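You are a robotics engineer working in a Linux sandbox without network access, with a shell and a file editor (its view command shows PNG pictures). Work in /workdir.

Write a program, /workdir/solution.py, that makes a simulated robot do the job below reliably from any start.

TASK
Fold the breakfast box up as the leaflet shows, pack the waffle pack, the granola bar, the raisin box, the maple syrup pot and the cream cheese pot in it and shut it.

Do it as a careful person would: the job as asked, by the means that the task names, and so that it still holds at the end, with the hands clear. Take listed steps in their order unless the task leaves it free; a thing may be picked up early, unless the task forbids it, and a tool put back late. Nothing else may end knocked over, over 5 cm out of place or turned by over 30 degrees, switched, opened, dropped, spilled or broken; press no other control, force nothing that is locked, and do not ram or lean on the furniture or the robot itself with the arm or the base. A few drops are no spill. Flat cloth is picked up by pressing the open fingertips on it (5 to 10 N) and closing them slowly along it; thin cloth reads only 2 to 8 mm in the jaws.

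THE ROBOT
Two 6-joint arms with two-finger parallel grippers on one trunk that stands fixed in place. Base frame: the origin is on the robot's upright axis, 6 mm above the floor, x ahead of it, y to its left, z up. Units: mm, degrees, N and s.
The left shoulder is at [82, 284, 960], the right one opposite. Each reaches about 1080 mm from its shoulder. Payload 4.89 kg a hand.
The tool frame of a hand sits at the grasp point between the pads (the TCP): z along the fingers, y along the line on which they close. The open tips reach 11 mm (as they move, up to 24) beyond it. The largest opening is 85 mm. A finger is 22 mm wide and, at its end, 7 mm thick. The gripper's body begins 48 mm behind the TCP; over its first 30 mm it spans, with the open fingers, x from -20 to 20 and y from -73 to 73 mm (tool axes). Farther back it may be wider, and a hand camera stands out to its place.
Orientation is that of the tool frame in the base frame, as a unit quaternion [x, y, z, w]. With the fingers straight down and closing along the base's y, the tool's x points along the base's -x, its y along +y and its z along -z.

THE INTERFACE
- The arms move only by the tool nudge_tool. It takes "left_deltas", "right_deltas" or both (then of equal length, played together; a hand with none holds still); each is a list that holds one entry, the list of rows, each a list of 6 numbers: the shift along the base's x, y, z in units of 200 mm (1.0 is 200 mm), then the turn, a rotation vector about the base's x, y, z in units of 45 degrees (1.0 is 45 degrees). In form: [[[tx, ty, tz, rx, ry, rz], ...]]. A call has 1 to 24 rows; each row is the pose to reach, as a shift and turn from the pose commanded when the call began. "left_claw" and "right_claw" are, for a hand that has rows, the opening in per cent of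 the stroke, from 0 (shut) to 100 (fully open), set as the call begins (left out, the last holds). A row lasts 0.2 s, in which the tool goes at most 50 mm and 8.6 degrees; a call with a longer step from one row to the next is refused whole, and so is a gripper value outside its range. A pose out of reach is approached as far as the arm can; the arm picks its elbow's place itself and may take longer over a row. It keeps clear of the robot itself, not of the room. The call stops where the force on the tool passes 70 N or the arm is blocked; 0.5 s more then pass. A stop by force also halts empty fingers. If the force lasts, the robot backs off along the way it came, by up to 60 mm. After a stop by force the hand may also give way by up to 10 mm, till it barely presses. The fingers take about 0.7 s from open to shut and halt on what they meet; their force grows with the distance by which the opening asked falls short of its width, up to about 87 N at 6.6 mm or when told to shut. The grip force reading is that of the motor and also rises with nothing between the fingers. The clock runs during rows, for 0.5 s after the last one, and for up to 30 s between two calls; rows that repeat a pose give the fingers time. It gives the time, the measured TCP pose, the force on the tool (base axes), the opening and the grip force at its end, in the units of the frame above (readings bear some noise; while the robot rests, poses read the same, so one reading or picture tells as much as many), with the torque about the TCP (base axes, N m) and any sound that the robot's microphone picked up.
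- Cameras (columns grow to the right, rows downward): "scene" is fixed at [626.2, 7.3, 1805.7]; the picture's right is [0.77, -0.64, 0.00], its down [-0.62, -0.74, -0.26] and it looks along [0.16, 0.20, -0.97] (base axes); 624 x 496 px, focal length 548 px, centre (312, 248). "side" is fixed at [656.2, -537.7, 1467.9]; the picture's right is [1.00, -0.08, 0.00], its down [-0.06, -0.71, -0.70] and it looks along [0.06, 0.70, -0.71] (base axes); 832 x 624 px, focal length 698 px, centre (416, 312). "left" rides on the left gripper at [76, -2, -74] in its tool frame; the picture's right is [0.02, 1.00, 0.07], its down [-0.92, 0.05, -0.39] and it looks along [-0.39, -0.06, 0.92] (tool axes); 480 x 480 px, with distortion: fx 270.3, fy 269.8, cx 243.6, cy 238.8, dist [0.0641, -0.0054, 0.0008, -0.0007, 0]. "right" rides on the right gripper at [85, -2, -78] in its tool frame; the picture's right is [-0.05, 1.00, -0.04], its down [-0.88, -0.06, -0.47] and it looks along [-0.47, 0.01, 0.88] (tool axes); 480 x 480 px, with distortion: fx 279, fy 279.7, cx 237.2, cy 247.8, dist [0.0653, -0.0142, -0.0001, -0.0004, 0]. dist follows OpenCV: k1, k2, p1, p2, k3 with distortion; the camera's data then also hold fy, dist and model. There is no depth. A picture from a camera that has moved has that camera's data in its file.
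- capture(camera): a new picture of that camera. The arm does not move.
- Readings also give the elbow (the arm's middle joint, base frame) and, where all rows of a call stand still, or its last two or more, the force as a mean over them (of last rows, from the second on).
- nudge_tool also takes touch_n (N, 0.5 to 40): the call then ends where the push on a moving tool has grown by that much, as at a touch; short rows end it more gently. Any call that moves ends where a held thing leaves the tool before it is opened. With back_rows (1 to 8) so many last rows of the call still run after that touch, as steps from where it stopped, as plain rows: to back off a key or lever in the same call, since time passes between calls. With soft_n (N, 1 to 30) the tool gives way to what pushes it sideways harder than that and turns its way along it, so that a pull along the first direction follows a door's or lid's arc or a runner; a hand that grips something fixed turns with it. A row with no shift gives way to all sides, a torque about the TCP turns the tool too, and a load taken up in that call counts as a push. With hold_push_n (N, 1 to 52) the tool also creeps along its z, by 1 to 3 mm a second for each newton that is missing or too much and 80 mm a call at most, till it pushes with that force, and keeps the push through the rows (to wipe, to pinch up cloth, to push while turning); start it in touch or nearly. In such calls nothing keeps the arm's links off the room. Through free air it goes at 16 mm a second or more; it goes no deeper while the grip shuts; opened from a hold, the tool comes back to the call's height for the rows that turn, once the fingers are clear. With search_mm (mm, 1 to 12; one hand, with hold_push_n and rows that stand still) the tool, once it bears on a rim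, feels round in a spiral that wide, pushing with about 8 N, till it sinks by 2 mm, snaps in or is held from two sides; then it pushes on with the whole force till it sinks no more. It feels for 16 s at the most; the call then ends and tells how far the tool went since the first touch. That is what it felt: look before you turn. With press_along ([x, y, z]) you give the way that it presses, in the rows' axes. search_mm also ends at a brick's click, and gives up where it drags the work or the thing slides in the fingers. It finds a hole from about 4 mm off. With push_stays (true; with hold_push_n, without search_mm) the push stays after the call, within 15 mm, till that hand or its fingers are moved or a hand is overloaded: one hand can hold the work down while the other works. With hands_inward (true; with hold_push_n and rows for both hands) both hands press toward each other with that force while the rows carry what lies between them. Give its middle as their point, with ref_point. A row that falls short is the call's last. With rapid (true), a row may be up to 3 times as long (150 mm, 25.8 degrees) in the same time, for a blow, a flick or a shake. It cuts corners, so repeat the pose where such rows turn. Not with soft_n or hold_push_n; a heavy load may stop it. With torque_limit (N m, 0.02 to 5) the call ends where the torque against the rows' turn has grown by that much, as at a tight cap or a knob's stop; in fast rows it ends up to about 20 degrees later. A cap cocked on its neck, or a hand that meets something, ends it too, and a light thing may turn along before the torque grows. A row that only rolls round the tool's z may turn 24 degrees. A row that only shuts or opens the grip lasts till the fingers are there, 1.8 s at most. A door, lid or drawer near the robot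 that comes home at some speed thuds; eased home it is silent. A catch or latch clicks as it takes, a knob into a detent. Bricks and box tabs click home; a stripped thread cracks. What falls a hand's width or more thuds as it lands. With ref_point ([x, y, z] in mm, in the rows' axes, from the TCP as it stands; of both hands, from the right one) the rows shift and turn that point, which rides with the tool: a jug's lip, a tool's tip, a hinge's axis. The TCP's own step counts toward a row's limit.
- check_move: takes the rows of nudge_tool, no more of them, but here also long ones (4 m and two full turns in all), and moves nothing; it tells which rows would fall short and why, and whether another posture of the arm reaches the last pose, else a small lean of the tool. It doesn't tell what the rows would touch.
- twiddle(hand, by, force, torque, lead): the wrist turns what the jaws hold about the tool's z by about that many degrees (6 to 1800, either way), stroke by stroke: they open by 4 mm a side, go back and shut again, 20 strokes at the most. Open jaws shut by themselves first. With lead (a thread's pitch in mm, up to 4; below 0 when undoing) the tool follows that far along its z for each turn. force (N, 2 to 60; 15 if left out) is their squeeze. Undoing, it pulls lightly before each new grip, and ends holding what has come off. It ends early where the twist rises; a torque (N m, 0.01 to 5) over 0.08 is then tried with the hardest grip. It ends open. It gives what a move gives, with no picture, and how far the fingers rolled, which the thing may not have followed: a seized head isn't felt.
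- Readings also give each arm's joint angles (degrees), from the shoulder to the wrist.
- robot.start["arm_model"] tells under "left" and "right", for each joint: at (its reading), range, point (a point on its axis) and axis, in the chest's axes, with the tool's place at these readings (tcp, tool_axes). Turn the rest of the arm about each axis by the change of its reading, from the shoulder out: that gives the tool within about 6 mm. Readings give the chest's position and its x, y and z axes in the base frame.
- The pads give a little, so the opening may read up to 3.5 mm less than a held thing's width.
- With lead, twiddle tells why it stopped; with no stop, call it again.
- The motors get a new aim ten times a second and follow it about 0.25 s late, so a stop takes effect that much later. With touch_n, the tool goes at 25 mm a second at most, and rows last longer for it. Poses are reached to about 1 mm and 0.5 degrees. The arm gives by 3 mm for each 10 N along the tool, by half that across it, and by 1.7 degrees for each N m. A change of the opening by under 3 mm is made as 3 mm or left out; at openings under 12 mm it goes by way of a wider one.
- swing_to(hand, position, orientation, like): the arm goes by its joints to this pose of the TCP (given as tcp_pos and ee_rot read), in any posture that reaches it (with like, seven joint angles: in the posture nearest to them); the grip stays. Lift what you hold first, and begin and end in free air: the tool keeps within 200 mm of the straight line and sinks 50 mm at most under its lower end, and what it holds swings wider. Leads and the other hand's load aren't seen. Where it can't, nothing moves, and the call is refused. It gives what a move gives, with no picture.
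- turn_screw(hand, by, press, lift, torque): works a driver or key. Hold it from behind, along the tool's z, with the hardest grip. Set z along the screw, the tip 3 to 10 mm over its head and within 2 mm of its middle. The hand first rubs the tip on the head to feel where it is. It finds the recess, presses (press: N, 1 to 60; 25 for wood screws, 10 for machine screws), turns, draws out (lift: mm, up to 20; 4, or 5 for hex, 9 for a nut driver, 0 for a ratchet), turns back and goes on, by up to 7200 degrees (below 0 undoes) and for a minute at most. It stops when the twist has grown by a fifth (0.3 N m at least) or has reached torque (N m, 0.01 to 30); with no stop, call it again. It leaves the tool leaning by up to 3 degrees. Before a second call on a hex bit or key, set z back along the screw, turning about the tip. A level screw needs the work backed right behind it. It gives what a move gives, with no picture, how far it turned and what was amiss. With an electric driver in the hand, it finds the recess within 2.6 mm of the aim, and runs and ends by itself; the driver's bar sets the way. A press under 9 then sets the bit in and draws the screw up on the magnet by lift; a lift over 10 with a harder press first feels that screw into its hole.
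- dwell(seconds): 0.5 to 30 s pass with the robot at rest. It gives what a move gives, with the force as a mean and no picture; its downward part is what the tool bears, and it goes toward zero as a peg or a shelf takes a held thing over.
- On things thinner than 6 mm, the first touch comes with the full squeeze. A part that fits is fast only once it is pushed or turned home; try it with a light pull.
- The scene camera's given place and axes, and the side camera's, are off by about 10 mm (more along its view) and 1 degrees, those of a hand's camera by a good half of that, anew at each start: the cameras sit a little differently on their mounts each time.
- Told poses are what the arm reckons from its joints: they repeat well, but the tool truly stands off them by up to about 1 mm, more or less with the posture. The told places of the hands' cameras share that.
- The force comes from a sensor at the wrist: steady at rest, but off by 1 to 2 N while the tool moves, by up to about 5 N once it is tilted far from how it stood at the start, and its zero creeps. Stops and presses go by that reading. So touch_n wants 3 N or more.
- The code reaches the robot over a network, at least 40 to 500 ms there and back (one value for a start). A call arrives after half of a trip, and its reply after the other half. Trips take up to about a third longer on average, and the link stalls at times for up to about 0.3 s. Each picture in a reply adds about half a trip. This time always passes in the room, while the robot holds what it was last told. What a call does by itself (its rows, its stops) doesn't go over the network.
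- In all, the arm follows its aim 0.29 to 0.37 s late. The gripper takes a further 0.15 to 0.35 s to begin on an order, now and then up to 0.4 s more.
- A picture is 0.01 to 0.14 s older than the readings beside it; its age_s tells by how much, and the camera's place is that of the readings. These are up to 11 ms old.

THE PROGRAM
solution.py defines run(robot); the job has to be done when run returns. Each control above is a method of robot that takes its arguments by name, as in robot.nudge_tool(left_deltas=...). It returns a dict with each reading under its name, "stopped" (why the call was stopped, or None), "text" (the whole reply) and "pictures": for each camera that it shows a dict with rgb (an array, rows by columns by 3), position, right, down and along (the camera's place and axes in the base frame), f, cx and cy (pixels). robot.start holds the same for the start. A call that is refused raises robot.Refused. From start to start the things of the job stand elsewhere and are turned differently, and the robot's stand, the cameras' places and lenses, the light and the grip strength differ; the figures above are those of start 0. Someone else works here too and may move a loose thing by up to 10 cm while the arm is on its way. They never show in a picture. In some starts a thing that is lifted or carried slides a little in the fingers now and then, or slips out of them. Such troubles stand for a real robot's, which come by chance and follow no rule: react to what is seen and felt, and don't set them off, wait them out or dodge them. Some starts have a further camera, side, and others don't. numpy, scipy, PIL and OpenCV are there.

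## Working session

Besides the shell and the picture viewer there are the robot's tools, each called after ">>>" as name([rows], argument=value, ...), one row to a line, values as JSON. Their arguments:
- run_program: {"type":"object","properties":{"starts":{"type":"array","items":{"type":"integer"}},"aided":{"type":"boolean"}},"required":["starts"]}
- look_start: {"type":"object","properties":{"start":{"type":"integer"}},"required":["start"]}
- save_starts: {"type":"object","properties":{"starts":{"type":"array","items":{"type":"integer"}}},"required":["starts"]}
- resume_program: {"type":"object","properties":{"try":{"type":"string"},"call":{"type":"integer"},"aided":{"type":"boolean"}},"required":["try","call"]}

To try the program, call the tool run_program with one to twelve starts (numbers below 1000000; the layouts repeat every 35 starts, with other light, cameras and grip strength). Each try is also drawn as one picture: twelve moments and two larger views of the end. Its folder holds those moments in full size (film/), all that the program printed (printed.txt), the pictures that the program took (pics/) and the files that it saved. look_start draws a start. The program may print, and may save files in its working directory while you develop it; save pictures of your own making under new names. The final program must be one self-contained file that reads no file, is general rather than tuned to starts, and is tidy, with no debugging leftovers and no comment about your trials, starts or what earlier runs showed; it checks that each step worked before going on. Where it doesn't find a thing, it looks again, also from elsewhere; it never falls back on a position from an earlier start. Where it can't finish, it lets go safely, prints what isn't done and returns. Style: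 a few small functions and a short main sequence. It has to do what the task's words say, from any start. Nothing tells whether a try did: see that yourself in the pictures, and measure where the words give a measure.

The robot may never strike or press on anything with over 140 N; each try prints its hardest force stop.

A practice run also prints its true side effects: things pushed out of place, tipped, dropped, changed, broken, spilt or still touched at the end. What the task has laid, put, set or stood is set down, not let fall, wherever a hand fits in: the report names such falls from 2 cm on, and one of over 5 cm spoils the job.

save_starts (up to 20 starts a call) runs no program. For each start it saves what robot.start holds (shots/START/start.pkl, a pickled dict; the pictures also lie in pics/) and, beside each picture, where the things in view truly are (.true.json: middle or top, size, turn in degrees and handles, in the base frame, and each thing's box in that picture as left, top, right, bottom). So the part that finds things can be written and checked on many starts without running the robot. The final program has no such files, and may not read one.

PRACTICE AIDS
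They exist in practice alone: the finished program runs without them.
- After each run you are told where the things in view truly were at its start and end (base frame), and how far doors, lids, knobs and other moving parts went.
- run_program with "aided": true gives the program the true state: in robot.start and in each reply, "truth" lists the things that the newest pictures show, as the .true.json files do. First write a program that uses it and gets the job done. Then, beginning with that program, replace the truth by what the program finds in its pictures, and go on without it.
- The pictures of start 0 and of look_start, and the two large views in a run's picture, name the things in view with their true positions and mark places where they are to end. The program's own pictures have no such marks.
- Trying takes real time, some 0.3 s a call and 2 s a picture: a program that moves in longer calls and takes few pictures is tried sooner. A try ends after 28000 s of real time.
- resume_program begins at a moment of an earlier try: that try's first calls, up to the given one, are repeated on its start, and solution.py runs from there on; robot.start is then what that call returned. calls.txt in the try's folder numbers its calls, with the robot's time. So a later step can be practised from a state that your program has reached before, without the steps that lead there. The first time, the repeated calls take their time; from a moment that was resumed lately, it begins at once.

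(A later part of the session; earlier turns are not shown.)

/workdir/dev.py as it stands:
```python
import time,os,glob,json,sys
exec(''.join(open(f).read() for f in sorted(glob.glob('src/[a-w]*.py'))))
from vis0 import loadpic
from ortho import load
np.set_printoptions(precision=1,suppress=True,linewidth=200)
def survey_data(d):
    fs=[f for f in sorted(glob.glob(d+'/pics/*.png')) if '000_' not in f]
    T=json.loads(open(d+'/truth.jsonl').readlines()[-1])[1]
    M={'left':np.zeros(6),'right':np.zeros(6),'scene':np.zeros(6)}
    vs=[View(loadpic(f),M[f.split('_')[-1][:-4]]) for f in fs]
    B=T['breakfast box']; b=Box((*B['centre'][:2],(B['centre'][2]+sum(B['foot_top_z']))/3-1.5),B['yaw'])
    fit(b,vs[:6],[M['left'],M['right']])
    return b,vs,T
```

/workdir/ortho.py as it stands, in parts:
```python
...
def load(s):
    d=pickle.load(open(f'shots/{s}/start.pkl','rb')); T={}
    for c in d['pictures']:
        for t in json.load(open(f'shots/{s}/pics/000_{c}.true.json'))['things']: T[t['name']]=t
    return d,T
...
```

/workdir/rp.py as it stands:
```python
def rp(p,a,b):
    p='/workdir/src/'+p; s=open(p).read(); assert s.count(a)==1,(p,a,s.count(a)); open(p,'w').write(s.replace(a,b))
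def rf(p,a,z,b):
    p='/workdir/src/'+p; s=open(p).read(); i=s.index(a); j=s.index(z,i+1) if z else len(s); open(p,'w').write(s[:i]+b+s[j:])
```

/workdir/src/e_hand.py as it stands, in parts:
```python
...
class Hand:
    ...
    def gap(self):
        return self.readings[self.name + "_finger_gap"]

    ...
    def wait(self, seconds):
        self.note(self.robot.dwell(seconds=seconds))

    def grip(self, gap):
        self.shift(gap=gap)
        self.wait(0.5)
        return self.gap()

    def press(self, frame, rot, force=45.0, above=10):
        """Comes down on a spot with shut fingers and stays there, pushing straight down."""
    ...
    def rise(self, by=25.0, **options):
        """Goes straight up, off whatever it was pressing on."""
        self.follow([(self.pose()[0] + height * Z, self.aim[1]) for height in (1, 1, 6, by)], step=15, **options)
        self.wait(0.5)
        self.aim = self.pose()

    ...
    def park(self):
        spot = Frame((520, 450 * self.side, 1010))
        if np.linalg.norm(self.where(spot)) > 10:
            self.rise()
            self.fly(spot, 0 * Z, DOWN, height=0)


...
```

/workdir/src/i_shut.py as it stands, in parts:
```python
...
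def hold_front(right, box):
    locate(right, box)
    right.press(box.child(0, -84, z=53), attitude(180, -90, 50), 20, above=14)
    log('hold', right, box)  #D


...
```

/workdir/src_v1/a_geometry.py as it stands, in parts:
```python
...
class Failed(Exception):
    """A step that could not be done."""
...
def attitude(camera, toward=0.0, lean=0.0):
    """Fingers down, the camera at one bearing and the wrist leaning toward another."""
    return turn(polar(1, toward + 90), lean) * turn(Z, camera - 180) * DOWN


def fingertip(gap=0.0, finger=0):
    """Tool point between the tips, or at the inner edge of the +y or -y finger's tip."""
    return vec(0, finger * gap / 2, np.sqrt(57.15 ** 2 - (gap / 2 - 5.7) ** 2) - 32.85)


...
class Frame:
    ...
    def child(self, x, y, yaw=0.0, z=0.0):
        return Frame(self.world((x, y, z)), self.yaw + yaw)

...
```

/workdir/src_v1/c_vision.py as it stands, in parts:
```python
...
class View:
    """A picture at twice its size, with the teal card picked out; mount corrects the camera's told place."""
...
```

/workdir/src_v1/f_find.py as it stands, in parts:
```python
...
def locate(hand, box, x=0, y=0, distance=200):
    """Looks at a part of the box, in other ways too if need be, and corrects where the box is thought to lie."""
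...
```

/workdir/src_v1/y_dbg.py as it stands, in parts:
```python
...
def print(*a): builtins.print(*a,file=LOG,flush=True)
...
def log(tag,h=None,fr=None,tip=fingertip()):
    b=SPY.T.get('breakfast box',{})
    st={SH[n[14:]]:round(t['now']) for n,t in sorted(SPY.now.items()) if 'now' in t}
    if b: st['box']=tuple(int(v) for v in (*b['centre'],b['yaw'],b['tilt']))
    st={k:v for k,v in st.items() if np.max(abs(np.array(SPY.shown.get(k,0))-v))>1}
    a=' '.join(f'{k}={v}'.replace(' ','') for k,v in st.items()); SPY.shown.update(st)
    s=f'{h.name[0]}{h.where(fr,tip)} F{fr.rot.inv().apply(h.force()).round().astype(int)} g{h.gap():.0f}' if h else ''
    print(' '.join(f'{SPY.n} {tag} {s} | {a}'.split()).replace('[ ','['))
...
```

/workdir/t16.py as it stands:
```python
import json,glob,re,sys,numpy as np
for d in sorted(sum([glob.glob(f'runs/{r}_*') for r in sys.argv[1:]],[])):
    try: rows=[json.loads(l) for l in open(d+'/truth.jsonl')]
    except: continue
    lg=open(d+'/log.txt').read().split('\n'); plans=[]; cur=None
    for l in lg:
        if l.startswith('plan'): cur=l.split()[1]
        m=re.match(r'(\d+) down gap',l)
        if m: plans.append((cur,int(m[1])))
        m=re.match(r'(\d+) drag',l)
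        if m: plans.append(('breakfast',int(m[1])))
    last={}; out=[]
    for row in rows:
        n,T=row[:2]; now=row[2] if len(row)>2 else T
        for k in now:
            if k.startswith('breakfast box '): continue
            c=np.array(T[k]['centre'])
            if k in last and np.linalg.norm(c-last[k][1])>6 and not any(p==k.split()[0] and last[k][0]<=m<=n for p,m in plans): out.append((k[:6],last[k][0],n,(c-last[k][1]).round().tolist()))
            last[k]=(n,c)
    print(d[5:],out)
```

>>> resume_program(try="048_start176", call=298, aided=true)

```text
start 176: the program ran to its end; ended at 1031 s after 221 calls; force stops 0; side effects: none; picture: runs/053_start176/film.png
truly, at the start (base frame, mm): breakfast box middle [752.0, 206.0, 744.0], turned 10.0 degrees; waffle pack middle [998.0, 97.0, 752.0], turned 124.0 degrees; breakfast box inside top [752.0, 208.0, 745.0], turned 10.0 degrees; granola bar middle [827.0, -163.0, 751.0], turned -166.0 degrees; raisin box middle [787.0, -79.0, 751.0], turned -68.0 degrees; maple syrup pot middle [690.0, -74.0, 751.0], turned 101.0 degrees; cream cheese pot middle [689.0, -176.0, 751.0], turned -9.0 degrees; breakfast box left back ear middle [606.0, 300.0, 744.0], turned to 0.0 degrees (shut 90.0, open 0.0); breakfast box back wall middle [732.0, 322.0, 744.0], turned to -0.0 degrees (shut 90.0, open 0.0); breakfast box left lid wing middle [595.0, 417.0, 744.0], turned to 0.0 degrees (shut 90.0, open 0.0); breakfast box lid middle [712.0, 434.0, 744.0], turned to 0.0 degrees (shut 90.0, open 0.0); breakfast box left side middle [626.0, 184.0, 744.0], turned to 0.0 degrees (shut 90.0, open 0.0); breakfast box right back ear middle [858.0, 344.0, 744.0], turned to 0.0 degrees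 (shut 90.0, open 0.0); breakfast box right lid wing middle [827.0, 458.0, 744.0], turned to 0.0 degrees (shut 90.0, open 0.0); breakfast box lid flap middle [693.0, 541.0, 744.0], turned to 0.0 degrees (shut 90.0, open 0.0); breakfast box right side middle [878.0, 228.0, 744.0], turned to 0.0 degrees (shut 90.0, open 0.0)
truly, at the end (base frame, mm): breakfast box middle [684.0, 157.0, 744.0], turned 5.0 degrees; waffle pack middle [882.0, -51.0, 752.0], turned 86.0 degrees; breakfast box inside top [684.0, 158.0, 745.0], turned 5.0 degrees; granola bar middle [827.0, -163.0, 751.0], turned -166.0 degrees; raisin box middle [787.0, -79.0, 751.0], turned -68.0 degrees; maple syrup pot middle [690.0, -74.0, 751.0], turned 101.0 degrees; cream cheese pot middle [689.0, -176.0, 751.0], turned -9.0 degrees; breakfast box lid middle [683.0, 164.0, 798.0], turned to 91.4 degrees (shut 90.0, open 0.0); breakfast box wall top middle [692.0, 69.0, 797.0], turned to 90.4 degrees (shut 90.0, open 0.0); breakfast box left lid wing middle [588.0, 152.0, 778.0], turned to 94.2 degrees (shut 90.0, open 0.0); breakfast box lid flap middle [691.0, 77.0, 778.0], turned to 88.1 degrees (shut 90.0, open 0.0); breakfast box inner wall middle [691.0, 72.0, 771.0], turned to 88.8 degrees (shut 90.0, open 0.0); breakfast box left side middle [583.0, 148.0, 770.0], turned to 89.8 degrees (shut 90.0, open 0.0); breakfast box front wall middle [692.0, 65.0, 770.0], turned to 89.5 degrees (shut 90.0, open 0.0); breakfast box left back ear middle [604.0, 239.0, 770.0], turned to 89.5 degrees (shut 90.0, open 0.0); breakfast box back wall middle [676.0, 249.0, 770.0], turned to 87.6 degrees (shut 90.0, open 0.0)
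truly, parts that move: breakfast box left back ear turns from 90 (shut) to 0 (open) degrees: 0 at the start, 0 to 90 on the way, 89.5 at the end; breakfast box back wall turns from 90 (shut) to 0 (open) degrees: -0 at the start, -0.1 to 90.5 on the way, 87.6 at the end; breakfast box left lid wing turns from 90 (shut) to 0 (open) degrees: 0 at the start, 0 to 158 on the way, 94.2 at the end; breakfast box lid turns from 90 (shut) to 0 (open) degrees: 0 at the start, -1.1 to 91.4 on the way, 91.4 at the end; breakfast box left side turns from 90 (shut) to 0 (open) degrees: 0 at the start, 0 to 89.9 on the way, 89.8 at the end; breakfast box right back ear turns from 90 (shut) to 0 (open) degrees: 0 at the start, 0 to 90 on the way, 89.5 at the end; breakfast box right lid wing turns from 90 (shut) to 0 (open) degrees: 0 at the start, 0 to 160.2 on the way, 94.2 at the end; breakfast box lid flap turns from 90 (shut) to 0 (open) degrees: 0 at the start, 0 to 119.3 on the way, 88.1 at the end
```

```bash
cd /workdir && ./lg | grep -vE 'down|dwell|push|off'
```

```text
5 locate r 0.96 err[0.3 0.5 -0.5] -0.3 | FW=90 IW=87 lbe=86 LS=90 rbe=86 RS=90 WT=92 box=(625,209,744,5,0)
15 upright l[-117.1 80.6 195.2] F[0 0 0] g0 | BW=88 lbe=90 rbe=90
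24 locate r 0.96 err[0.1 0.2 -0.5] -0.4 | BW=37 lbe=87
24 back wall seen 36 |
27 locate r 0.97 err[0.5 0.3 -0.5] -0.4 |
31 drag r[0.2 -88. 24.9] F[0 0 0] g10 | BW=35 IW=89 rbe=86 box=(684,159,744,5,0)
38 locate r 0.96 err[0.8 0.3 -0.5] -0.4 | WT=90
63 laid r[0.3 186.3 4.8] F[-3 -4 41] g0 | BW=31 box=(682,173,791,5,31)
66 locate l 0.99 err[-0.9 -6.6 -47.5] -0.5 |
93 locate l 0.98 err[-1.6 -6.6 -47.5] -0.7 | rw=94
93 right wing seen 95 |
93 held r[3.1 182.2 4.8] F[-3 -4 41] g0 |
96 locate l 0.96 err[-1.1 -7.9 -47.5] -0.5 |
123 locate l 0.95 err[-1.3 -8.2 -47.5] -0.4 | lw=94
123 left wing seen 115 |
126 locate l 0.99 err[-1.3 -7.4 -47.5] -0.3 |
155 locate l 0.98 err[-1.9 -7.6 -47.5] -0.5 | flap=70
155 flap seen 70 |
162 let go |
188 locate r 0.95 err[0. 0.6 -0.5] -0.3 | BW=34 box=(684,159,744,5,0)
188 back wall seen 33 |
191 locate r 0.96 err[0.6 0.4 -0.5] -0.2 |
198 hold r[-0. -83.6 58. ] F[-2 -2 22] g0 |
200 upright l[-0.3 97.7 206.4] F[1 2 0] g0 | LID=6
204 60 l[0.9 30.2 92.6] F[-1 3 1] g85 | BW=90 lbe=90 LID=58 rbe=90
208 72 l[1.1 22.2 78.5] F[1 1 1] g85 | LID=71 box=(684,157,744,5,0)
209 tuck r[-0.1 -80.9 71.4] F[-1 -4 3] g0 | flap=102
210 80 l[1.4 21.4 71. ] F[0 3 5] g86 | LID=78 flap=99 box=(685,160,744,5,0)
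213 90 l[0.8 19.1 56.5] F[0 1 1] g85 | BW=88 LID=91 flap=88 box=(684,157,744,5,0)
221 locate r 0.82 err[0.3 0.3 -0.5] -0.5 |
221 lid seen 90 |
```

```bash
cd /workdir && python3 - <<'E'
from rp import *
rf('i_shut.py','def hold_front','def lid_sprung_back','')
rp('i_shut.py','''    left.park()
    hold_front(right, box)
    crease, tip, rot = box.crease("back wall"), fingertip(85, -1), attitude(180, -90, 50)
''','''    left.park()
    locate(right, box)
    crease, tip, rot = box.crease("back wall"), fingertip(85, -1), attitude(180, -90, 50)
    right.press(box.child(0, -84, z=53), rot, 20, above=14)
''')
rp('g_fold.py','''    thickness = hand.gap()
    hand.grip(40)
    hand.rise(65)
    hand.press(middle.child(-6, 0, z=55), attitude(-90), 25)
    hand.wait(2)
    log(f'top {hand.clicks}', hand, box)  #D
    hand.rise()
    if not 5 < thickness < 12 or hand.clicks + holder.clicks < 2:
        raise Failed("the front wall's tabs did not click home")
    box.angles.update({"front wall": 90, "wall top": 90, "inner wall": 90})
''','''    if not 5 < hand.gap() < 12:
        raise Failed("the front wall could not be pinched flat")
    hand.grip(40)
    hand.rise(65)
    for force in (25, 55):
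        hand.press(middle.child(-6, 0, z=55), attitude(-90), force)
        hand.wait(2)
        log(f'top {hand.clicks}', hand, box)  #D
        hand.rise()
        if hand.clicks + holder.clicks >= 2:
            return box.angles.update({"front wall": 90, "wall top": 90, "inner wall": 90})
    raise Failed("the front wall's tabs did not click home")
''')
E
./bd main.py; python3 -c "
print([175+l for l in [12,13,16,18,19,20,21,23,24,25,26,27,29,30,31,32,34]])"
```

```text
[187, 188, 191, 193, 194, 195, 196, 198, 199, 200, 201, 202, 204, 205, 206, 207, 209]
```

>>> run_program(starts=[187,188,191,193,194,195,196,198], aided=true)

```text
start 187: the program ran to its end; ended at 1746 s after 827 calls; force stops 0; side effects: none; picture: runs/054_start187/film.png
truly, at the start (base frame, mm): breakfast box middle [741.0, 254.0, 734.0], turned 12.0 degrees; waffle pack middle [801.0, -195.0, 743.0], turned -6.0 degrees; breakfast box inside top [740.0, 256.0, 735.0], turned 12.0 degrees; granola bar middle [758.0, -68.0, 742.0], turned -77.0 degrees; raisin box middle [949.0, -71.0, 741.0], turned 99.0 degrees; maple syrup pot middle [665.0, 2.0, 741.0], turned 11.0 degrees; cream cheese pot middle [929.0, 49.0, 741.0], turned -66.0 degrees; breakfast box left back ear middle [591.0, 343.0, 734.0], turned to 0.0 degrees (shut 90.0, open 0.0); breakfast box left lid wing middle [577.0, 460.0, 734.0], turned to 0.0 degrees (shut 90.0, open 0.0); breakfast box left side middle [615.0, 228.0, 734.0], turned to 0.0 degrees (shut 90.0, open 0.0); breakfast box back wall middle [716.0, 370.0, 734.0], turned to -0.0 degrees (shut 90.0, open 0.0); breakfast box lid middle [693.0, 480.0, 734.0], turned to -0.0 degrees (shut 90.0, open 0.0); breakfast box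 left front ear middle [639.0, 113.0, 734.0], turned to -0.0 degrees (shut 90.0, open 0.0); breakfast box lid flap middle [671.0, 587.0, 734.0], turned to 0.0 degrees (shut 90.0, open 0.0); breakfast box right back ear middle [842.0, 395.0, 734.0], turned to 0.0 degrees (shut 90.0, open 0.0); breakfast box front wall middle [765.0, 138.0, 734.0], turned to -0.0 degrees (shut 90.0, open 0.0)
truly, at the end (base frame, mm): breakfast box middle [699.0, 187.0, 734.0], turned -2.0 degrees; waffle pack middle [656.0, 166.0, 746.0], turned 88.0 degrees; breakfast box inside top [699.0, 189.0, 735.0], turned -2.0 degrees; granola bar middle [719.0, 166.0, 745.0], turned 89.0 degrees; raisin box middle [691.0, 245.0, 744.0], turned 178.0 degrees; maple syrup pot middle [764.0, 154.0, 744.0], turned -3.0 degrees; cream cheese pot middle [767.0, 219.0, 744.0], turned 27.0 degrees; breakfast box left back ear middle [630.0, 278.0, 761.0], turned to 89.5 degrees (shut 90.0, open 0.0); breakfast box back wall middle [702.0, 280.0, 761.0], turned to 87.9 degrees (shut 90.0, open 0.0); breakfast box left lid wing middle [604.0, 193.0, 767.0], turned to 95.0 degrees (shut 90.0, open 0.0); breakfast box left side middle [598.0, 190.0, 761.0], turned to 89.7 degrees (shut 90.0, open 0.0); breakfast box lid middle [700.0, 194.0, 788.0], turned to 91.4 degrees (shut 90.0, open 0.0); breakfast box right back ear middle [775.0, 273.0, 761.0], turned to 89.5 degrees (shut 90.0, open 0.0)
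truly, parts that move: breakfast box left back ear turns from 90 (shut) to 0 (open) degrees: 0 at the start, -24.9 to 146.8 on the way, 89.5 at the end; breakfast box left lid wing turns from 90 (shut) to 0 (open) degrees: 0 at the start, 0 to 158.6 on the way, 95 at the end; breakfast box left side turns from 90 (shut) to 0 (open) degrees: 0 at the start, 0 to 151.9 on the way, 89.7 at the end; breakfast box back wall turns from 90 (shut) to 0 (open) degrees: -0 at the start, -0.4 to 90.5 on the way, 87.9 at the end; breakfast box lid turns from 90 (shut) to 0 (open) degrees: -0 at the start, -1.1 to 91.4 on the way, 91.4 at the end; breakfast box left front ear turns from 90 (shut) to 0 (open) degrees: -0 at the start, -48.6 to 147 on the way, 89.6 at the end; breakfast box lid flap turns from 90 (shut) to 0 (open) degrees: 0 at the start, 0 to 121.8 on the way, 88.3 at the end; breakfast box right back ear turns from 90 (shut) to 0 (open) degrees: 0 at the start, -38.4 to 147.3 on the way, 89.5 at the end

start 188: the program ran to its end; ended at 1339 s after 732 calls; force stops 0; side effects: none; picture: runs/054_start188/film.png
truly, at the start (base frame, mm): breakfast box middle [767.0, 100.0, 733.0], turned 19.0 degrees; waffle pack middle [677.0, -198.0, 742.0], turned 77.0 degrees; breakfast box inside top [767.0, 101.0, 735.0], turned 19.0 degrees; granola bar middle [957.0, -348.0, 740.0], turned 59.0 degrees; raisin box middle [809.0, -328.0, 740.0], turned -57.0 degrees; maple syrup pot middle [745.0, -329.0, 741.0], turned 87.0 degrees; cream cheese pot middle [831.0, -227.0, 741.0], turned 66.0 degrees; breakfast box left back ear middle [609.0, 170.0, 733.0], turned to 0.0 degrees (shut 90.0, open 0.0); breakfast box left side middle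 [646.0, 59.0, 733.0], turned to 0.0 degrees (shut 90.0, open 0.0); breakfast box left lid wing middle [581.0, 285.0, 733.0], turned to 0.0 degrees (shut 90.0, open 0.0); breakfast box left front ear middle [683.0, -52.0, 733.0], turned to -0.0 degrees (shut 90.0, open 0.0); breakfast box back wall middle [730.0, 212.0, 733.0], turned to -0.0 degrees (shut 90.0, open 0.0); breakfast box lid middle [694.0, 319.0, 733.0], turned to -0.0 degrees (shut 90.0, open 0.0); breakfast box front wall middle [805.0, -13.0, 733.0], turned to -0.0 degrees (shut 90.0, open 0.0); breakfast box wall top middle [814.0, -41.0, 733.0], turned to -0.0 degrees (shut 90.0, open 0.0)
truly, at the end (base frame, mm): breakfast box middle [712.0, 104.0, 733.0], turned -4.0 degrees; waffle pack middle [665.0, 86.0, 745.0], turned 86.0 degrees; breakfast box inside top [712.0, 105.0, 735.0], turned -4.0 degrees; granola bar middle [726.0, 84.0, 743.0], turned 86.0 degrees; raisin box middle [702.0, 164.0, 743.0], turned 176.0 degrees; maple syrup pot middle [771.0, 69.0, 744.0], turned -5.0 degrees; cream cheese pot middle [777.0, 133.0, 744.0], turned -6.0 degrees; breakfast box left back ear middle [646.0, 197.0, 760.0], turned to 89.5 degrees (shut 90.0, open 0.0); breakfast box back wall middle [719.0, 196.0, 760.0], turned to 87.6 degrees (shut 90.0, open 0.0); breakfast box left lid wing middle [617.0, 114.0, 767.0], turned to 94.6 degrees (shut 90.0, open 0.0); breakfast box left side middle [611.0, 111.0, 760.0], turned to 89.4 degrees (shut 90.0, open 0.0)
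truly, parts that move: breakfast box left back ear turns from 90 (shut) to 0 (open) degrees: 0 at the start, -15.4 to 147 on the way, 89.5 at the end; breakfast box left side turns from 90 (shut) to 0 (open) degrees: 0 at the start, 0 to 147.9 on the way, 89.4 at the end; breakfast box left lid wing turns from 90 (shut) to 0 (open) degrees: 0 at the start, 0 to 159.1 on the way, 94.6 at the end; breakfast box left front ear turns from 90 (shut) to 0 (open) degrees: -0 at the start, -32.8 to 146.9 on the way, 89.6 at the end; breakfast box back wall turns from 90 (shut) to 0 (open) degrees: -0 at the start, -0 to 90.5 on the way, 87.6 at the end; breakfast box lid turns from 90 (shut) to 0 (open) degrees: -0 at the start, -1.1 to 91.7 on the way, 91.7 at the end; breakfast box front wall turns from 90 (shut) to 0 (open) degrees: -0 at the start, -0 to 90.5 on the way, 89.5 at the end; breakfast box wall top turns from 90 (shut) to 0 (open) degrees: -0 at the start, -0 to 98.5 on the way, 89.3 at the end

start 191: the program ran to its end; ended at 1686 s after 975 calls; force stops 0; side effects: none; picture: runs/054_start191/film.png
truly, at the start (base frame, mm): breakfast box middle [823.0, 205.0, 739.0], turned -15.0 degrees; waffle pack middle [1006.0, -248.0, 748.0], turned -68.0 degrees; breakfast box inside top [824.0, 206.0, 741.0], turned -15.0 degrees; granola bar middle [904.0, -85.0, 748.0], turned -23.0 degrees; raisin box middle [671.0, -199.0, 747.0], turned -70.0 degrees; maple syrup pot middle [705.0, -55.0, 747.0], turned 70.0 degrees; cream cheese pot middle [802.0, -170.0, 747.0], turned 104.0 degrees; breakfast box left side middle [699.0, 237.0, 739.0], turned to 0.0 degrees (shut 90.0, open 0.0); breakfast box left front ear middle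 [670.0, 124.0, 739.0], turned to -0.0 degrees (shut 90.0, open 0.0); breakfast box front wall middle [793.0, 90.0, 739.0], turned to -0.0 degrees (shut 90.0, open 0.0); breakfast box left back ear middle [729.0, 351.0, 739.0], turned to 0.0 degrees (shut 90.0, open 0.0); breakfast box wall top middle [786.0, 61.0, 739.0], turned to -0.0 degrees (shut 90.0, open 0.0); breakfast box inner wall middle [778.0, 33.0, 739.0], turned to -0.0 degrees (shut 90.0, open 0.0); breakfast box back wall middle [853.0, 319.0, 739.0], turned to -0.0 degrees (shut 90.0, open 0.0); breakfast box right side middle [947.0, 172.0, 739.0], turned to 0.0 degrees (shut 90.0, open 0.0); breakfast box right front ear middle [917.0, 58.0, 739.0], turned to -0.0 degrees (shut 90.0, open 0.0)
truly, at the end (base frame, mm): breakfast box middle [716.0, 127.0, 739.0], turned -1.0 degrees; waffle pack middle [671.0, 107.0, 751.0], turned 89.0 degrees; breakfast box inside top [716.0, 129.0, 741.0], turned -1.0 degrees; granola bar middle [730.0, 108.0, 751.0], turned 89.0 degrees; raisin box middle [702.0, 187.0, 750.0], turned 179.0 degrees; maple syrup pot middle [776.0, 95.0, 750.0], turned -2.0 degrees; cream cheese pot middle [780.0, 161.0, 750.0], turned -173.0 degrees; breakfast box left back ear middle [645.0, 217.0, 766.0], turned to 89.4 degrees (shut 90.0, open 0.0); breakfast box back wall middle [718.0, 220.0, 766.0], turned to 87.6 degrees (shut 90.0, open 0.0); breakfast box left lid wing middle [620.0, 133.0, 773.0], turned to 94.0 degrees (shut 90.0, open 0.0); breakfast box left side middle [614.0, 130.0, 766.0], turned to 89.3 degrees (shut 90.0, open 0.0); breakfast box lid middle [716.0, 134.0, 793.0], turned to 91.8 degrees (shut 90.0, open 0.0); breakfast box right back ear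 middle [790.0, 214.0, 766.0], turned to 89.5 degrees (shut 90.0, open 0.0)
truly, parts that move: breakfast box left side turns from 90 (shut) to 0 (open) degrees: 0 at the start, 0 to 146.5 on the way, 89.3 at the end; breakfast box left front ear turns from 90 (shut) to 0 (open) degrees: -0 at the start, -27.9 to 147.5 on the way, 89.6 at the end; breakfast box front wall turns from 90 (shut) to 0 (open) degrees: -0 at the start, -0 to 90.5 on the way, 89.5 at the end; breakfast box left back ear turns from 90 (shut) to 0 (open) degrees: 0 at the start, -12.8 to 146.8 on the way, 89.4 at the end; breakfast box wall top turns from 90 (shut) to 0 (open) degrees: -0 at the start, -0 to 98.5 on the way, 90.3 at the end; breakfast box inner wall turns from 90 (shut) to 0 (open) degrees: -0 at the start, -0 to 109.6 on the way, 88.9 at the end; breakfast box back wall turns from 90 (shut) to 0 (open) degrees: -0 at the start, -0.2 to 90.5 on the way, 87.6 at the end; breakfast box right side turns from 90 (shut) to 0 (open) degrees: 0 at the start, 0 to 149.2 on the way, 89.8 at the end

start 193: the program ran to its end; ended at 1567 s after 868 calls; force stops 0; side effects: none; picture: runs/054_start193/film.png
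truly, at the start (base frame, mm): breakfast box middle [801.0, 209.0, 749.0], turned 37.0 degrees; waffle pack middle [841.0, -119.0, 757.0], turned -70.0 degrees; breakfast box inside top [800.0, 210.0, 751.0], turned 37.0 degrees; granola bar middle [698.0, -180.0, 756.0], turned -7.0 degrees; raisin box middle [1019.0, -79.0, 757.0], turned 15.0 degrees; maple syrup pot middle [875.0, -238.0, 757.0], turned 73.0 degrees; cream cheese pot middle [650.0, 1.0, 757.0], turned 85.0 degrees; breakfast box left back ear middle [628.0, 227.0, 749.0], turned to 0.0 degrees (shut 90.0, open 0.0); breakfast box left lid wing middle [567.0, 327.0, 749.0], turned to 0.0 degrees (shut 90.0, open 0.0); breakfast box back wall middle [731.0, 304.0, 749.0], turned to -0.0 degrees (shut 90.0, open 0.0); breakfast box lid middle [663.0, 394.0, 749.0], turned to -0.0 degrees (shut 90.0, open 0.0); breakfast box left side middle [698.0, 132.0, 749.0], turned to 0.0 degrees (shut 90.0, open 0.0); breakfast box lid flap middle [599.0, 482.0, 749.0], turned to 0.0 degrees (shut 90.0, open 0.0); breakfast box right back ear middle [834.0, 379.0, 749.0], turned to 0.0 degrees (shut 90.0, open 0.0); breakfast box right lid wing middle [756.0, 467.0, 749.0], turned to 0.0 degrees (shut 90.0, open 0.0); breakfast box left front ear middle [768.0, 38.0, 749.0], turned to -0.0 degrees (shut 90.0, open 0.0)
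truly, at the end (base frame, mm): breakfast box middle [721.0, 106.0, 749.0], turned 2.0 degrees; waffle pack middle [678.0, 85.0, 760.0], turned 92.0 degrees; breakfast box inside top [721.0, 108.0, 751.0], turned 2.0 degrees; granola bar middle [738.0, 88.0, 759.0], turned 93.0 degrees; raisin box middle [704.0, 167.0, 760.0], turned -178.0 degrees; maple syrup pot middle [784.0, 80.0, 760.0], turned 2.0 degrees; cream cheese pot middle [782.0, 145.0, 760.0], turned 1.0 degrees; breakfast box left back ear middle [645.0, 192.0, 776.0], turned to 89.5 degrees (shut 90.0, open 0.0); breakfast box back wall middle [717.0, 199.0, 776.0], turned to 87.5 degrees (shut 90.0, open 0.0); breakfast box left lid wing middle [626.0, 105.0, 784.0], turned to 94.1 degrees (shut 90.0, open 0.0); breakfast box left side middle [620.0, 102.0, 776.0], turned to 89.8 degrees (shut 90.0, open 0.0)
truly, parts that move: breakfast box left back ear turns from 90 (shut) to 0 (open) degrees: 0 at the start, -19.9 to 147.3 on the way, 89.5 at the end; breakfast box left lid wing turns from 90 (shut) to 0 (open) degrees: 0 at the start, 0 to 157.2 on the way, 94.1 at the end; breakfast box back wall turns from 90 (shut) to 0 (open) degrees: -0 at the start, -0 to 90.5 on the way, 87.5 at the end; breakfast box lid turns from 90 (shut) to 0 (open) degrees: -0 at the start, -1.1 to 90.7 on the way, 90.7 at the end; breakfast box left side turns from 90 (shut) to 0 (open) degrees: 0 at the start, 0 to 149.6 on the way, 89.8 at the end; breakfast box lid flap turns from 90 (shut) to 0 (open) degrees: 0 at the start, 0 to 120.2 on the way, 88.8 at the end; breakfast box right back ear turns from 90 (shut) to 0 (open) degrees: 0 at the start, -39.2 to 147.2 on the way, 89.5 at the end; breakfast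 box right lid wing turns from 90 (shut) to 0 (open) degrees: 0 at the start, 0 to 160.2 on the way, 95.8 at the end

start 194: the program ran to its end; ended at 1419 s after 761 calls; force stops 0; side effects: none; picture: runs/054_start194/film.png
truly, at the start (base frame, mm): breakfast box middle [832.0, 230.0, 745.0], turned 17.0 degrees; waffle pack middle [797.0, -120.0, 754.0], turned -144.0 degrees; breakfast box inside top [832.0, 232.0, 746.0], turned 17.0 degrees; granola bar middle [941.0, -129.0, 753.0], turned 14.0 degrees; raisin box middle [658.0, -152.0, 752.0], turned 84.0 degrees; maple syrup pot middle [744.0, -287.0, 753.0], turned -42.0 degrees; cream cheese pot middle [711.0, -32.0, 753.0], turned 143.0 degrees; breakfast box left back ear middle [676.0, 306.0, 745.0], turned to 0.0 degrees (shut 90.0, open 0.0); breakfast box left side middle [709.0, 194.0, 745.0], turned to 0.0 degrees (shut 90.0, open 0.0); breakfast box left lid wing middle [653.0, 422.0, 745.0], turned to 0.0 degrees (shut 90.0, open 0.0); breakfast box left front ear middle [743.0, 81.0, 745.0], turned to -0.0 degrees (shut 90.0, open 0.0); breakfast box back wall middle [799.0, 344.0, 745.0], turned to -0.0 degrees (shut 90.0, open 0.0)
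truly, at the end (base frame, mm): breakfast box middle [691.0, 152.0, 745.0], turned 0.0 degrees; waffle pack middle [647.0, 133.0, 757.0], turned 91.0 degrees; breakfast box inside top [691.0, 154.0, 746.0], turned 0.0 degrees; granola bar middle [707.0, 133.0, 756.0], turned 90.0 degrees; raisin box middle [677.0, 212.0, 755.0], turned -180.0 degrees; maple syrup pot middle [754.0, 122.0, 756.0], turned -1.0 degrees; cream cheese pot middle [754.0, 187.0, 756.0], turned 0.0 degrees; breakfast box left back ear middle [618.0, 240.0, 772.0], turned to 89.5 degrees (shut 90.0, open 0.0); breakfast box back wall middle [691.0, 245.0, 771.0], turned to 87.7 degrees (shut 90.0, open 0.0); breakfast box left lid wing middle [596.0, 155.0, 778.0], turned to 95.4 degrees (shut 90.0, open 0.0); breakfast box left side middle [590.0, 152.0, 771.0], turned to 89.5 degrees (shut 90.0, open 0.0); breakfast box lid middle [691.0, 159.0, 798.0], turned to 92.0 degrees (shut 90.0, open 0.0); breakfast box right back ear middle [763.0, 241.0, 771.0], turned to 89.5 degrees (shut 90.0, open 0.0)
truly, parts that move: breakfast box left back ear turns from 90 (shut) to 0 (open) degrees: 0 at the start, -24.4 to 147 on the way, 89.5 at the end; breakfast box left side turns from 90 (shut) to 0 (open) degrees: 0 at the start, 0 to 151.3 on the way, 89.5 at the end; breakfast box left lid wing turns from 90 (shut) to 0 (open) degrees: 0 at the start, 0 to 159.4 on the way, 95.4 at the end; breakfast box left front ear turns from 90 (shut) to 0 (open) degrees: -0 at the start, -46.7 to 147.1 on the way, 89.6 at the end; breakfast box back wall turns from 90 (shut) to 0 (open) degrees: -0 at the start, -0.1 to 90.5 on the way, 87.7 at the end; breakfast box lid flap turns from 90 (shut) to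 0 (open) degrees: 0 at the start, 0 to 120.5 on the way, 87.7 at the end; breakfast box lid turns from 90 (shut) to 0 (open) degrees: 0 at the start, -1.1 to 92 on the way, 92 at the end; breakfast box front wall turns from 90 (shut) to 0 (open) degrees: -0 at the start, -0 to 90.4 on the way, 89.5 at the end

start 195: the program ran to its end; ended at 1526 s after 871 calls; force stops 0; side effects: none; picture: runs/054_start195/film.png
truly, at the start (base frame, mm): breakfast box middle [762.0, 246.0, 747.0], turned -3.0 degrees; waffle pack middle [895.0, -142.0, 755.0], turned 105.0 degrees; breakfast box inside top [762.0, 247.0, 749.0], turned -3.0 degrees; granola bar middle [763.0, -41.0, 755.0], turned 110.0 degrees; raisin box middle [822.0, -9.0, 755.0], turned -53.0 degrees; maple syrup pot middle [695.0, -258.0, 755.0], turned -44.0 degrees; cream cheese pot middle [805.0, -183.0, 755.0], turned 52.0 degrees; breakfast box left back ear middle [641.0, 371.0, 747.0], turned to 0.0 degrees (shut 90.0, open 0.0); breakfast box left side middle [634.0, 253.0, 747.0], turned to 0.0 degrees (shut 90.0, open 0.0); breakfast box back wall middle [769.0, 364.0, 747.0], turned to -0.0 degrees (shut 90.0, open 0.0); breakfast box left lid wing middle [658.0, 487.0, 747.0], turned to 0.0 degrees (shut 90.0, open 0.0); breakfast box left front ear middle [627.0, 136.0, 747.0], turned to -0.0 degrees (shut 90.0, open 0.0); breakfast box lid middle [776.0, 477.0, 747.0], turned to 0.0 degrees (shut 90.0, open 0.0); breakfast box front wall middle [755.0, 128.0, 747.0], turned to -0.0 degrees (shut 90.0, open 0.0); breakfast box right back ear middle [897.0, 355.0, 747.0], turned to 0.0 degrees (shut 90.0, open 0.0); breakfast box right side middle [890.0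, 238.0, 747.0], turned to 0.0 degrees (shut 90.0, open 0.0)
truly, at the end (base frame, mm): breakfast box middle [737.0, 88.0, 747.0], turned 2.0 degrees; waffle pack middle [694.0, 64.0, 758.0], turned 93.0 degrees; breakfast box inside top [737.0, 89.0, 749.0], turned 2.0 degrees; granola bar middle [753.0, 68.0, 758.0], turned -88.0 degrees; raisin box middle [720.0, 146.0, 758.0], turned -178.0 degrees; cream cheese pot middle [799.0, 124.0, 758.0], turned -148.0 degrees; breakfast box left back ear middle [661.0, 173.0, 774.0], turned to 89.5 degrees (shut 90.0, open 0.0); breakfast box back wall middle [733.0, 180.0, 774.0], turned to 87.5 degrees (shut 90.0, open 0.0)
truly, parts that move: breakfast box left back ear turns from 90 (shut) to 0 (open) degrees: 0 at the start, -27.4 to 147 on the way, 89.5 at the end; breakfast box left side turns from 90 (shut) to 0 (open) degrees: 0 at the start, 0 to 152.8 on the way, 89.7 at the end; breakfast box back wall turns from 90 (shut) to 0 (open) degrees: -0 at the start, -0 to 90.5 on the way, 87.5 at the end; breakfast box left lid wing turns from 90 (shut) to 0 (open) degrees: 0 at the start, 0 to 160.4 on the way, 96 at the end; breakfast box left front ear turns from 90 (shut) to 0 (open) degrees: -0 at the start, -52 to 146.9 on the way, 89.6 at the end; breakfast box lid turns from 90 (shut) to 0 (open) degrees: 0 at the start, -1.2 to 91.1 on the way, 91.1 at the end; breakfast box front wall turns from 90 (shut) to 0 (open) degrees: -0 at the start, -0 to 90.5 on the way, 89.5 at the end; breakfast box right back ear turns from 90 (shut) to 0 (open) degrees: 0 at the start, -45.2 to 146.8 on the way, 89.5 at the end

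start 196: the program ran to its end; ended at 1406 s after 775 calls; force stops 0; side effects: none; picture: runs/054_start196/film.png
truly, at the start (base frame, mm): breakfast box middle [816.0, 186.0, 751.0], turned 34.0 degrees; waffle pack middle [892.0, -116.0, 760.0], turned 112.0 degrees; breakfast box inside top [815.0, 187.0, 753.0], turned 34.0 degrees; granola bar middle [862.0, -238.0, 759.0], turned -144.0 degrees; raisin box middle [722.0, -116.0, 758.0], turned -76.0 degrees; maple syrup pot middle [801.0, -120.0, 759.0], turned 83.0 degrees; cream cheese pot middle [1021.0, -183.0, 759.0], turned -80.0 degrees; breakfast box left back ear middle [644.0, 212.0, 751.0], turned to 0.0 degrees (shut 90.0, open 0.0); breakfast box left lid wing middle [587.0, 315.0, 751.0], turned to 0.0 degrees (shut 90.0, open 0.0); breakfast box left side middle [709.0, 114.0, 751.0], turned to 0.0 degrees (shut 90.0, open 0.0); breakfast box back wall middle [750.0, 284.0, 751.0], turned to -0.0 degrees (shut 90.0, open 0.0); breakfast box lid middle [687.0, 378.0, 751.0], turned to -0.0 degrees (shut 90.0, open 0.0); breakfast box left front ear middle [774.0, 17.0, 751.0], turned to -0.0 degrees (shut 90.0, open 0.0); breakfast box lid flap middle [627.0, 468.0, 751.0], turned to 0.0 degrees (shut 90.0, open 0.0)
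truly, at the end (base frame, mm): breakfast box middle [761.0, 64.0, 751.0], turned 4.0 degrees; waffle pack middle [720.0, 41.0, 763.0], turned 94.0 degrees; breakfast box inside top [761.0, 65.0, 753.0], turned 4.0 degrees; granola bar middle [778.0, 50.0, 762.0], turned 95.0 degrees; raisin box middle [743.0, 124.0, 761.0], turned 5.0 degrees; maple syrup pot middle [828.0, 41.0, 762.0], turned -177.0 degrees; cream cheese pot middle [820.0, 106.0, 762.0], turned -37.0 degrees; breakfast box left back ear middle [683.0, 147.0, 778.0], turned to 89.5 degrees (shut 90.0, open 0.0)
truly, parts that move: breakfast box left back ear turns from 90 (shut) to 0 (open) degrees: 0 at the start, -20.1 to 147.1 on the way, 89.5 at the end; breakfast box left lid wing turns from 90 (shut) to 0 (open) degrees: 0 at the start, 0 to 157.4 on the way, 94.2 at the end; breakfast box left side turns from 90 (shut) to 0 (open) degrees: 0 at the start, 0 to 149.9 on the way, 89.9 at the end; breakfast box back wall turns from 90 (shut) to 0 (open) degrees: -0 at the start, -0 to 90.5 on the way, 87.6 at the end; breakfast box lid turns from 90 (shut) to 0 (open) degrees: -0 at the start, -1.3 to 91.4 on the way, 91.4 at the end; breakfast box left front ear turns from 90 (shut) to 0 (open) degrees: -0 at the start, -41 to 147.7 on the way, 89.6 at the end; breakfast box lid flap turns from 90 (shut) to 0 (open) degrees: 0 at the start, 0 to 121.1 on the way, 88.2 at the end; breakfast box right lid wing turns from 90 (shut) to 0 (open) degrees: 0 at the start, 0 to 160 on the way, 94.7 at the end

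start 198: the program ran to its end; ended at 1415 s after 792 calls; force stops 0; side effects: none; picture: runs/054_start198/film.png
truly, at the start (base frame, mm): breakfast box middle [789.0, 93.0, 751.0], turned -4.0 degrees; waffle pack middle [941.0, -138.0, 759.0], turned -1.0 degrees; breakfast box inside top [789.0, 95.0, 752.0], turned -4.0 degrees; granola bar middle [796.0, -202.0, 758.0], turned 60.0 degrees; raisin box middle [630.0, -105.0, 758.0], turned -86.0 degrees; maple syrup pot middle [901.0, -207.0, 758.0], turned 25.0 degrees; cream cheese pot middle [702.0, -136.0, 758.0], turned 105.0 degrees; breakfast box left back ear middle [669.0, 218.0, 751.0], turned to 0.0 degrees (shut 90.0, open 0.0); breakfast box left side middle [661.0, 101.0, 751.0], turned to 0.0 degrees (shut 90.0, open 0.0); breakfast box left lid wing middle [686.0, 335.0, 751.0], turned to 0.0 degrees (shut 90.0, open 0.0); breakfast box back wall middle [797.0, 211.0, 751.0], turned to -0.0 degrees (shut 90.0, open 0.0); breakfast box lid middle [804.0, 324.0, 751.0], turned to 0.0 degrees (shut 90.0, open 0.0); breakfast box left front ear middle [654.0, -16.0, 751.0], turned to -0.0 degrees (shut 90.0, open 0.0); breakfast box front wall middle [782.0, -25.0, 751.0], turned to -0.0 degrees (shut 90.0, open 0.0); breakfast box lid flap middle [811.0, 432.0, 751.0], turned to 0.0 degrees (shut 90.0, open 0.0); breakfast box right back ear middle [924.0, 202.0, 751.0], turned to 0.0 degrees (shut 90.0, open 0.0)
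truly, at the end (base frame, mm): breakfast box middle [687.0, 195.0, 751.0], turned -2.0 degrees; waffle pack middle [641.0, 177.0, 762.0], turned 89.0 degrees; breakfast box inside top [687.0, 197.0, 752.0], turned -2.0 degrees; granola bar middle [701.0, 176.0, 761.0], turned 88.0 degrees; raisin box middle [673.0, 253.0, 761.0], turned 178.0 degrees; maple syrup pot middle [748.0, 164.0, 761.0], turned -3.0 degrees; cream cheese pot middle [750.0, 228.0, 761.0], turned 177.0 degrees; breakfast box left back ear middle [617.0, 286.0, 778.0], turned to 89.4 degrees (shut 90.0, open 0.0); breakfast box back wall middle [690.0, 288.0, 777.0], turned to 87.6 degrees (shut 90.0, open 0.0); breakfast box left lid wing middle [591.0, 201.0, 785.0], turned to 92.3 degrees (shut 90.0, open 0.0); breakfast box left side middle [585.0, 198.0, 777.0], turned to 89.2 degrees (shut 90.0, open 0.0); breakfast box lid middle [687.0, 202.0, 805.0], turned to 91.4 degrees (shut 90.0, open 0.0); breakfast box right back ear middle [762.0, 281.0, 778.0], turned to 89.4 degrees (shut 90.0, open 0.0); breakfast box left front ear middle [612.0, 109.0, 778.0], turned to 89.6 degrees (shut 90.0, open 0.0); breakfast box right lid wing middle [782.0, 196.0, 785.0], turned to 95.0 degrees (shut 90.0, open 0.0); breakfast box wall top middle [684.0, 106.0, 804.0], turned to 88.7 degrees (shut 90.0, open 0.0)
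truly, parts that move: breakfast box left back ear turns from 90 (shut) to 0 (open) degrees: 0 at the start, -12 to 147.5 on the way, 89.4 at the end; breakfast box left side turns from 90 (shut) to 0 (open) degrees: 0 at the start, 0 to 145.8 on the way, 89.2 at the end; breakfast box left lid wing turns from 90 (shut) to 0 (open) degrees: 0 at the start, 0 to 154.4 on the way, 92.3 at the end; breakfast box back wall turns from 90 (shut) to 0 (open) degrees: -0 at the start, -0.1 to 90.5 on the way, 87.6 at the end; breakfast box lid turns from 90 (shut) to 0 (open) degrees: 0 at the start, -1.1 to 91.4 on the way, 91.4 at the end; breakfast box left front ear turns from 90 (shut) to 0 (open) degrees: -0 at the start, -26.7 to 147.5 on the way, 89.6 at the end; breakfast box front wall turns from 90 (shut) to 0 (open) degrees: -0 at the start, -0 to 90.5 on the way, 89.5 at the end; breakfast box lid flap turns from 90 (shut) to 0 (open) degrees: 0 at the start, 0 to 119.8 on the way, 88.2 at the end
```

```bash
cd /workdir; ./sm 054; python3 t16.py 054
```

```text
start187 7 moves; gf 2 2 2 0 1 3 ; seen 90 90 36 95 115 70 36 90 ; minloc 0.53; The box is folded, packed and shut.
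start188 6 moves; gf 1 0 1 1 1 ; seen 75 90 36 95 75 70 33 90 ; minloc 0.41; The box is folded, packed and shut.
start191 10 moves; gf 1 1 1 1 1 1 1 1 1 ; seen 80 90 36 95 115 70 33 90 ; minloc 0.72; The box is folded, packed and shut.
start193 7 moves; gf 2 1 1 3 2 2 3 ; seen 115 90 36 95 110 70 33 88 ; minloc 0.48; The box is folded, packed and shut.
start194 5 moves; gf 1 2 3 2 2 ; seen 85 90 36 95 115 70 33 90 ; minloc 0.72; The box is folded, packed and shut.
start195 7 moves; gf 2 2 2 2 2 1 2 ; seen 80 90 36 95 115 70 30 90 ; minloc 0.66; The box is folded, packed and shut.
start196 5 moves; gf 2 4 2 2 2 ; seen 80 85 36 95 75 70 30 90 ; minloc 0.72; The box is folded, packed and shut.
start198 5 moves; gf 3 1 3 2 2 ; seen 80 85 36 95 75 70 33 90 ; minloc 0.62; The box is folded, packed and shut.
054_start187 [('breakf', 293, 321, [1.0, 14.0, 48.0]), ('breakf', 408, 441, [-1.0, -14.0, -48.0]), ('raisin', 447, 450, [44.0, 42.0, 0.0])]
054_start188 [('breakf', 290, 318, [1.0, 14.0, 48.0]), ('breakf', 410, 443, [-2.0, -14.0, -48.0]), ('raisin', 449, 453, [27.0, -64.0, 0.0])]
054_start191 [('breakf', 449, 477, [0.0, 14.0, 48.0]), ('breakf', 565, 598, [-1.0, -14.0, -48.0]), ('cream ', 815, 818, [-54.0, -28.0, 0.0])]
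054_start193 [('breakf', 393, 421, [-1.0, 14.0, 47.0]), ('breakf', 512, 545, [1.0, -14.0, -47.0])]
054_start194 [('breakf', 292, 320, [0.0, 14.0, 47.0]), ('breakf', 408, 441, [0.0, -14.0, -47.0])]
054_start195 [('breakf', 399, 427, [-1.0, 14.0, 48.0]), ('breakf', 516, 549, [1.0, -14.0, -48.0]), ('waffle', 555, 558, [-23.0, -88.0, 0.0])]
054_start196 [('breakf', 314, 342, [-1.0, 14.0, 47.0]), ('breakf', 429, 462, [0.0, -17.0, -47.0])]
054_start198 [('breakf', 293, 321, [0.0, 15.0, 47.0]), ('breakf', 409, 442, [-1.0, -15.0, -47.0])]
```

```bash
cd /workdir; grep -nE -B1 -A1 'locate . 0\.[0-5]' runs/054*/log.txt | cut -c15-130; echo; python3 - <<'E'
import glob,re,collections,numpy as np
S=collections.defaultdict(list); st=[]; bad=[]
for d in sorted(glob.glob('runs/04[348]_*')+glob.glob('runs/054_*')):
    for l in open(d+'/log.txt'):
        m=re.match(r'\d+ spot (\w+) (\S+) err\[(.*?)\]',l)
        if m:
            e=np.hypot(*[float(x) for x in m[3].split()]); S[m[1],e<8].append(float(m[2]))
            if 3.5<e<8 and float(m[2])>.62: bad.append((d[-3:],l.split()[0],m[1],round(e,1)))
        m=re.match(r'\d+ still (\S+)',l)
        if m: st.append(float(m[1]))
for k in sorted(S): v=sorted(S[k]); print(k[0],k[1],len(v),v[:6] if k[1] else v[-4:])
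print(sorted(st)[:16]); print(*[' '.join(map(str,b)) for b in bad],sep='; ')
E
```

```text
187/log.txt-136-816 90 l[0.4 19.4 56.3] F[1 0 2] g85 | LID=90 flap=90
187/log.txt:137:824 locate r 0.53 err[4.9 -1. -0.8] 0.3 | flap=88
187/log.txt-138-824 lid seen 90 |

188/log.txt-73-403 dwell l[-18. -0.3 33.3] F[1 0 4] g86 | flap=120
188/log.txt:74:407 locate l 0.41 err[-0.5 -11. -48.4] -0.8 | flap=71
188/log.txt:75:407 locate l 0.41 err[-0.5 -11. -48.4] -0.8 |
188/log.txt-76-410 locate l 0.68 err[-2.5 -8.6 -48.4] -0.3 |

193/log.txt-85-505 dwell l[-17.6 -0.9 32. ] F[1 -1 3] g85 | flap=120
193/log.txt:86:509 locate l 0.48 err[4.5 -7.7 -47. ] 0.2 | flap=71
193/log.txt:87:509 locate l 0.48 err[4.5 -7.7 -47. ] 0.2 |
193/log.txt-88-512 locate l 0.66 err[0.6 -9.3 -47. ] 0.1 |

cream False 5 [0.44, 0.45, 0.47, 0.48]
cream True 103 [0.46, 0.51, 0.64, 0.65, 0.67, 0.67]
grano True 94 [0.78, 0.78, 0.8, 0.8, 0.8, 0.81]
maple True 86 [0.81, 0.83, 0.83, 0.84, 0.85, 0.85]
raisi True 100 [0.81, 0.82, 0.83, 0.83, 0.85, 0.85]
waffl True 100 [0.66, 0.71, 0.72, 0.73, 0.73, 0.75]
[-0.71, -0.32, -0.29, 0.05, 0.14, 0.41, 0.41, 0.54, 0.54, 0.57, 0.57, 0.6, 0.65, 0.65, 0.66, 0.67]
180 54 waffl 4.4; 180 54 grano 3.9; 180 54 cream 3.8; 180 585 cream 4.1
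```

```bash
cd /workdir && cat t14.py | head -14; sed -n 2p runs/054_start188/log.txt; sed -n 2p runs/054_start187/log.txt; python3 - <<'E'
import sys,json,glob,cv2,numpy as np
exec(''.join(l for f in sorted(glob.glob('src/[a-c]*.py')) for l in open(f) if not l.rstrip().endswith('#D')))
ims=[]
for run,n in (('054_start188',407),('054_start193',509),('054_start187',824)):
    f=sorted(glob.glob(f'runs/{run}/pics/*.png')); 
    calls=[l.split() for l in open(f'runs/{run}/calls.txt')]
    k=sum(c[-1]=='capture' for c in calls[:n]); f=[x for x in f if not x.split('/')[-1].startswith('000_')][k-1]
    p=json.load(open(f[:-4]+'.json')); p['rgb']=cv2.imread(f)[:,:,::-1]; v=View(p)
    im=v.rgb[:,:,::-1].astype(np.uint8).copy(); im[abs(v.distance)<2]=(0,0,255); ims.append(cv2.resize(im,(420,420),interpolation=cv2.INTER_AREA))
cv2.imwrite('v/a.png',np.hstack(ims))
E
```

```text
exec(open('dev.py').read())
def log(*a): pass
def ferr(*a): return ''
def mounts(d):
    l=[l for l in open(d+'/log.txt') if l[0]=='['][0]; import re
    a=[np.array(x.split(),float) for x in re.findall(r'\[(.*?)\]',l)]; return {'left':a[2],'right':a[3]}
def pic(d,n):
    f=glob.glob(f'runs/{d}/pics/{n}_*.png')[0]; return View(loadpic(f),mounts('runs/'+d)[f.split('_')[-1][:-4]])
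if __name__=='__main__':
  v=pic('041_start2',247); b=Box((692,180,741.5),4.4); b.angles['left side']=90
  for a in range(0,120,10):
    b.angles['right side']=a; c=b.shape(v)>0; print(a,v.bare[c].sum(),v.card[c].sum())
  b.angles['right side']=90
  im=v.rgb[...,::-1].copy(); im[cv2.Canny(b.shape(v)*255,9,9)>0]=(0,0,255); im[cv2.Canny(v.card*255,9,9)>0]=(255,255,255); cv2.imwrite('/tmp/a.png',im[300:750])
[599.6 111.6 731.1] -4.0 [767.2  99.9 731.1] [-2.7 -0.1  2.1  0.7 -0.  -0.3] [-0.9 11.1  4.9  0.2 -0.  -0.6]
[588.5 258.  731.7] -1.5 [740.4 254.  731.7] [-2.3  6.  13.7  0.1 -0.3  0.1] [0.8 2.  1.8 1.  0.1 0.6]
```

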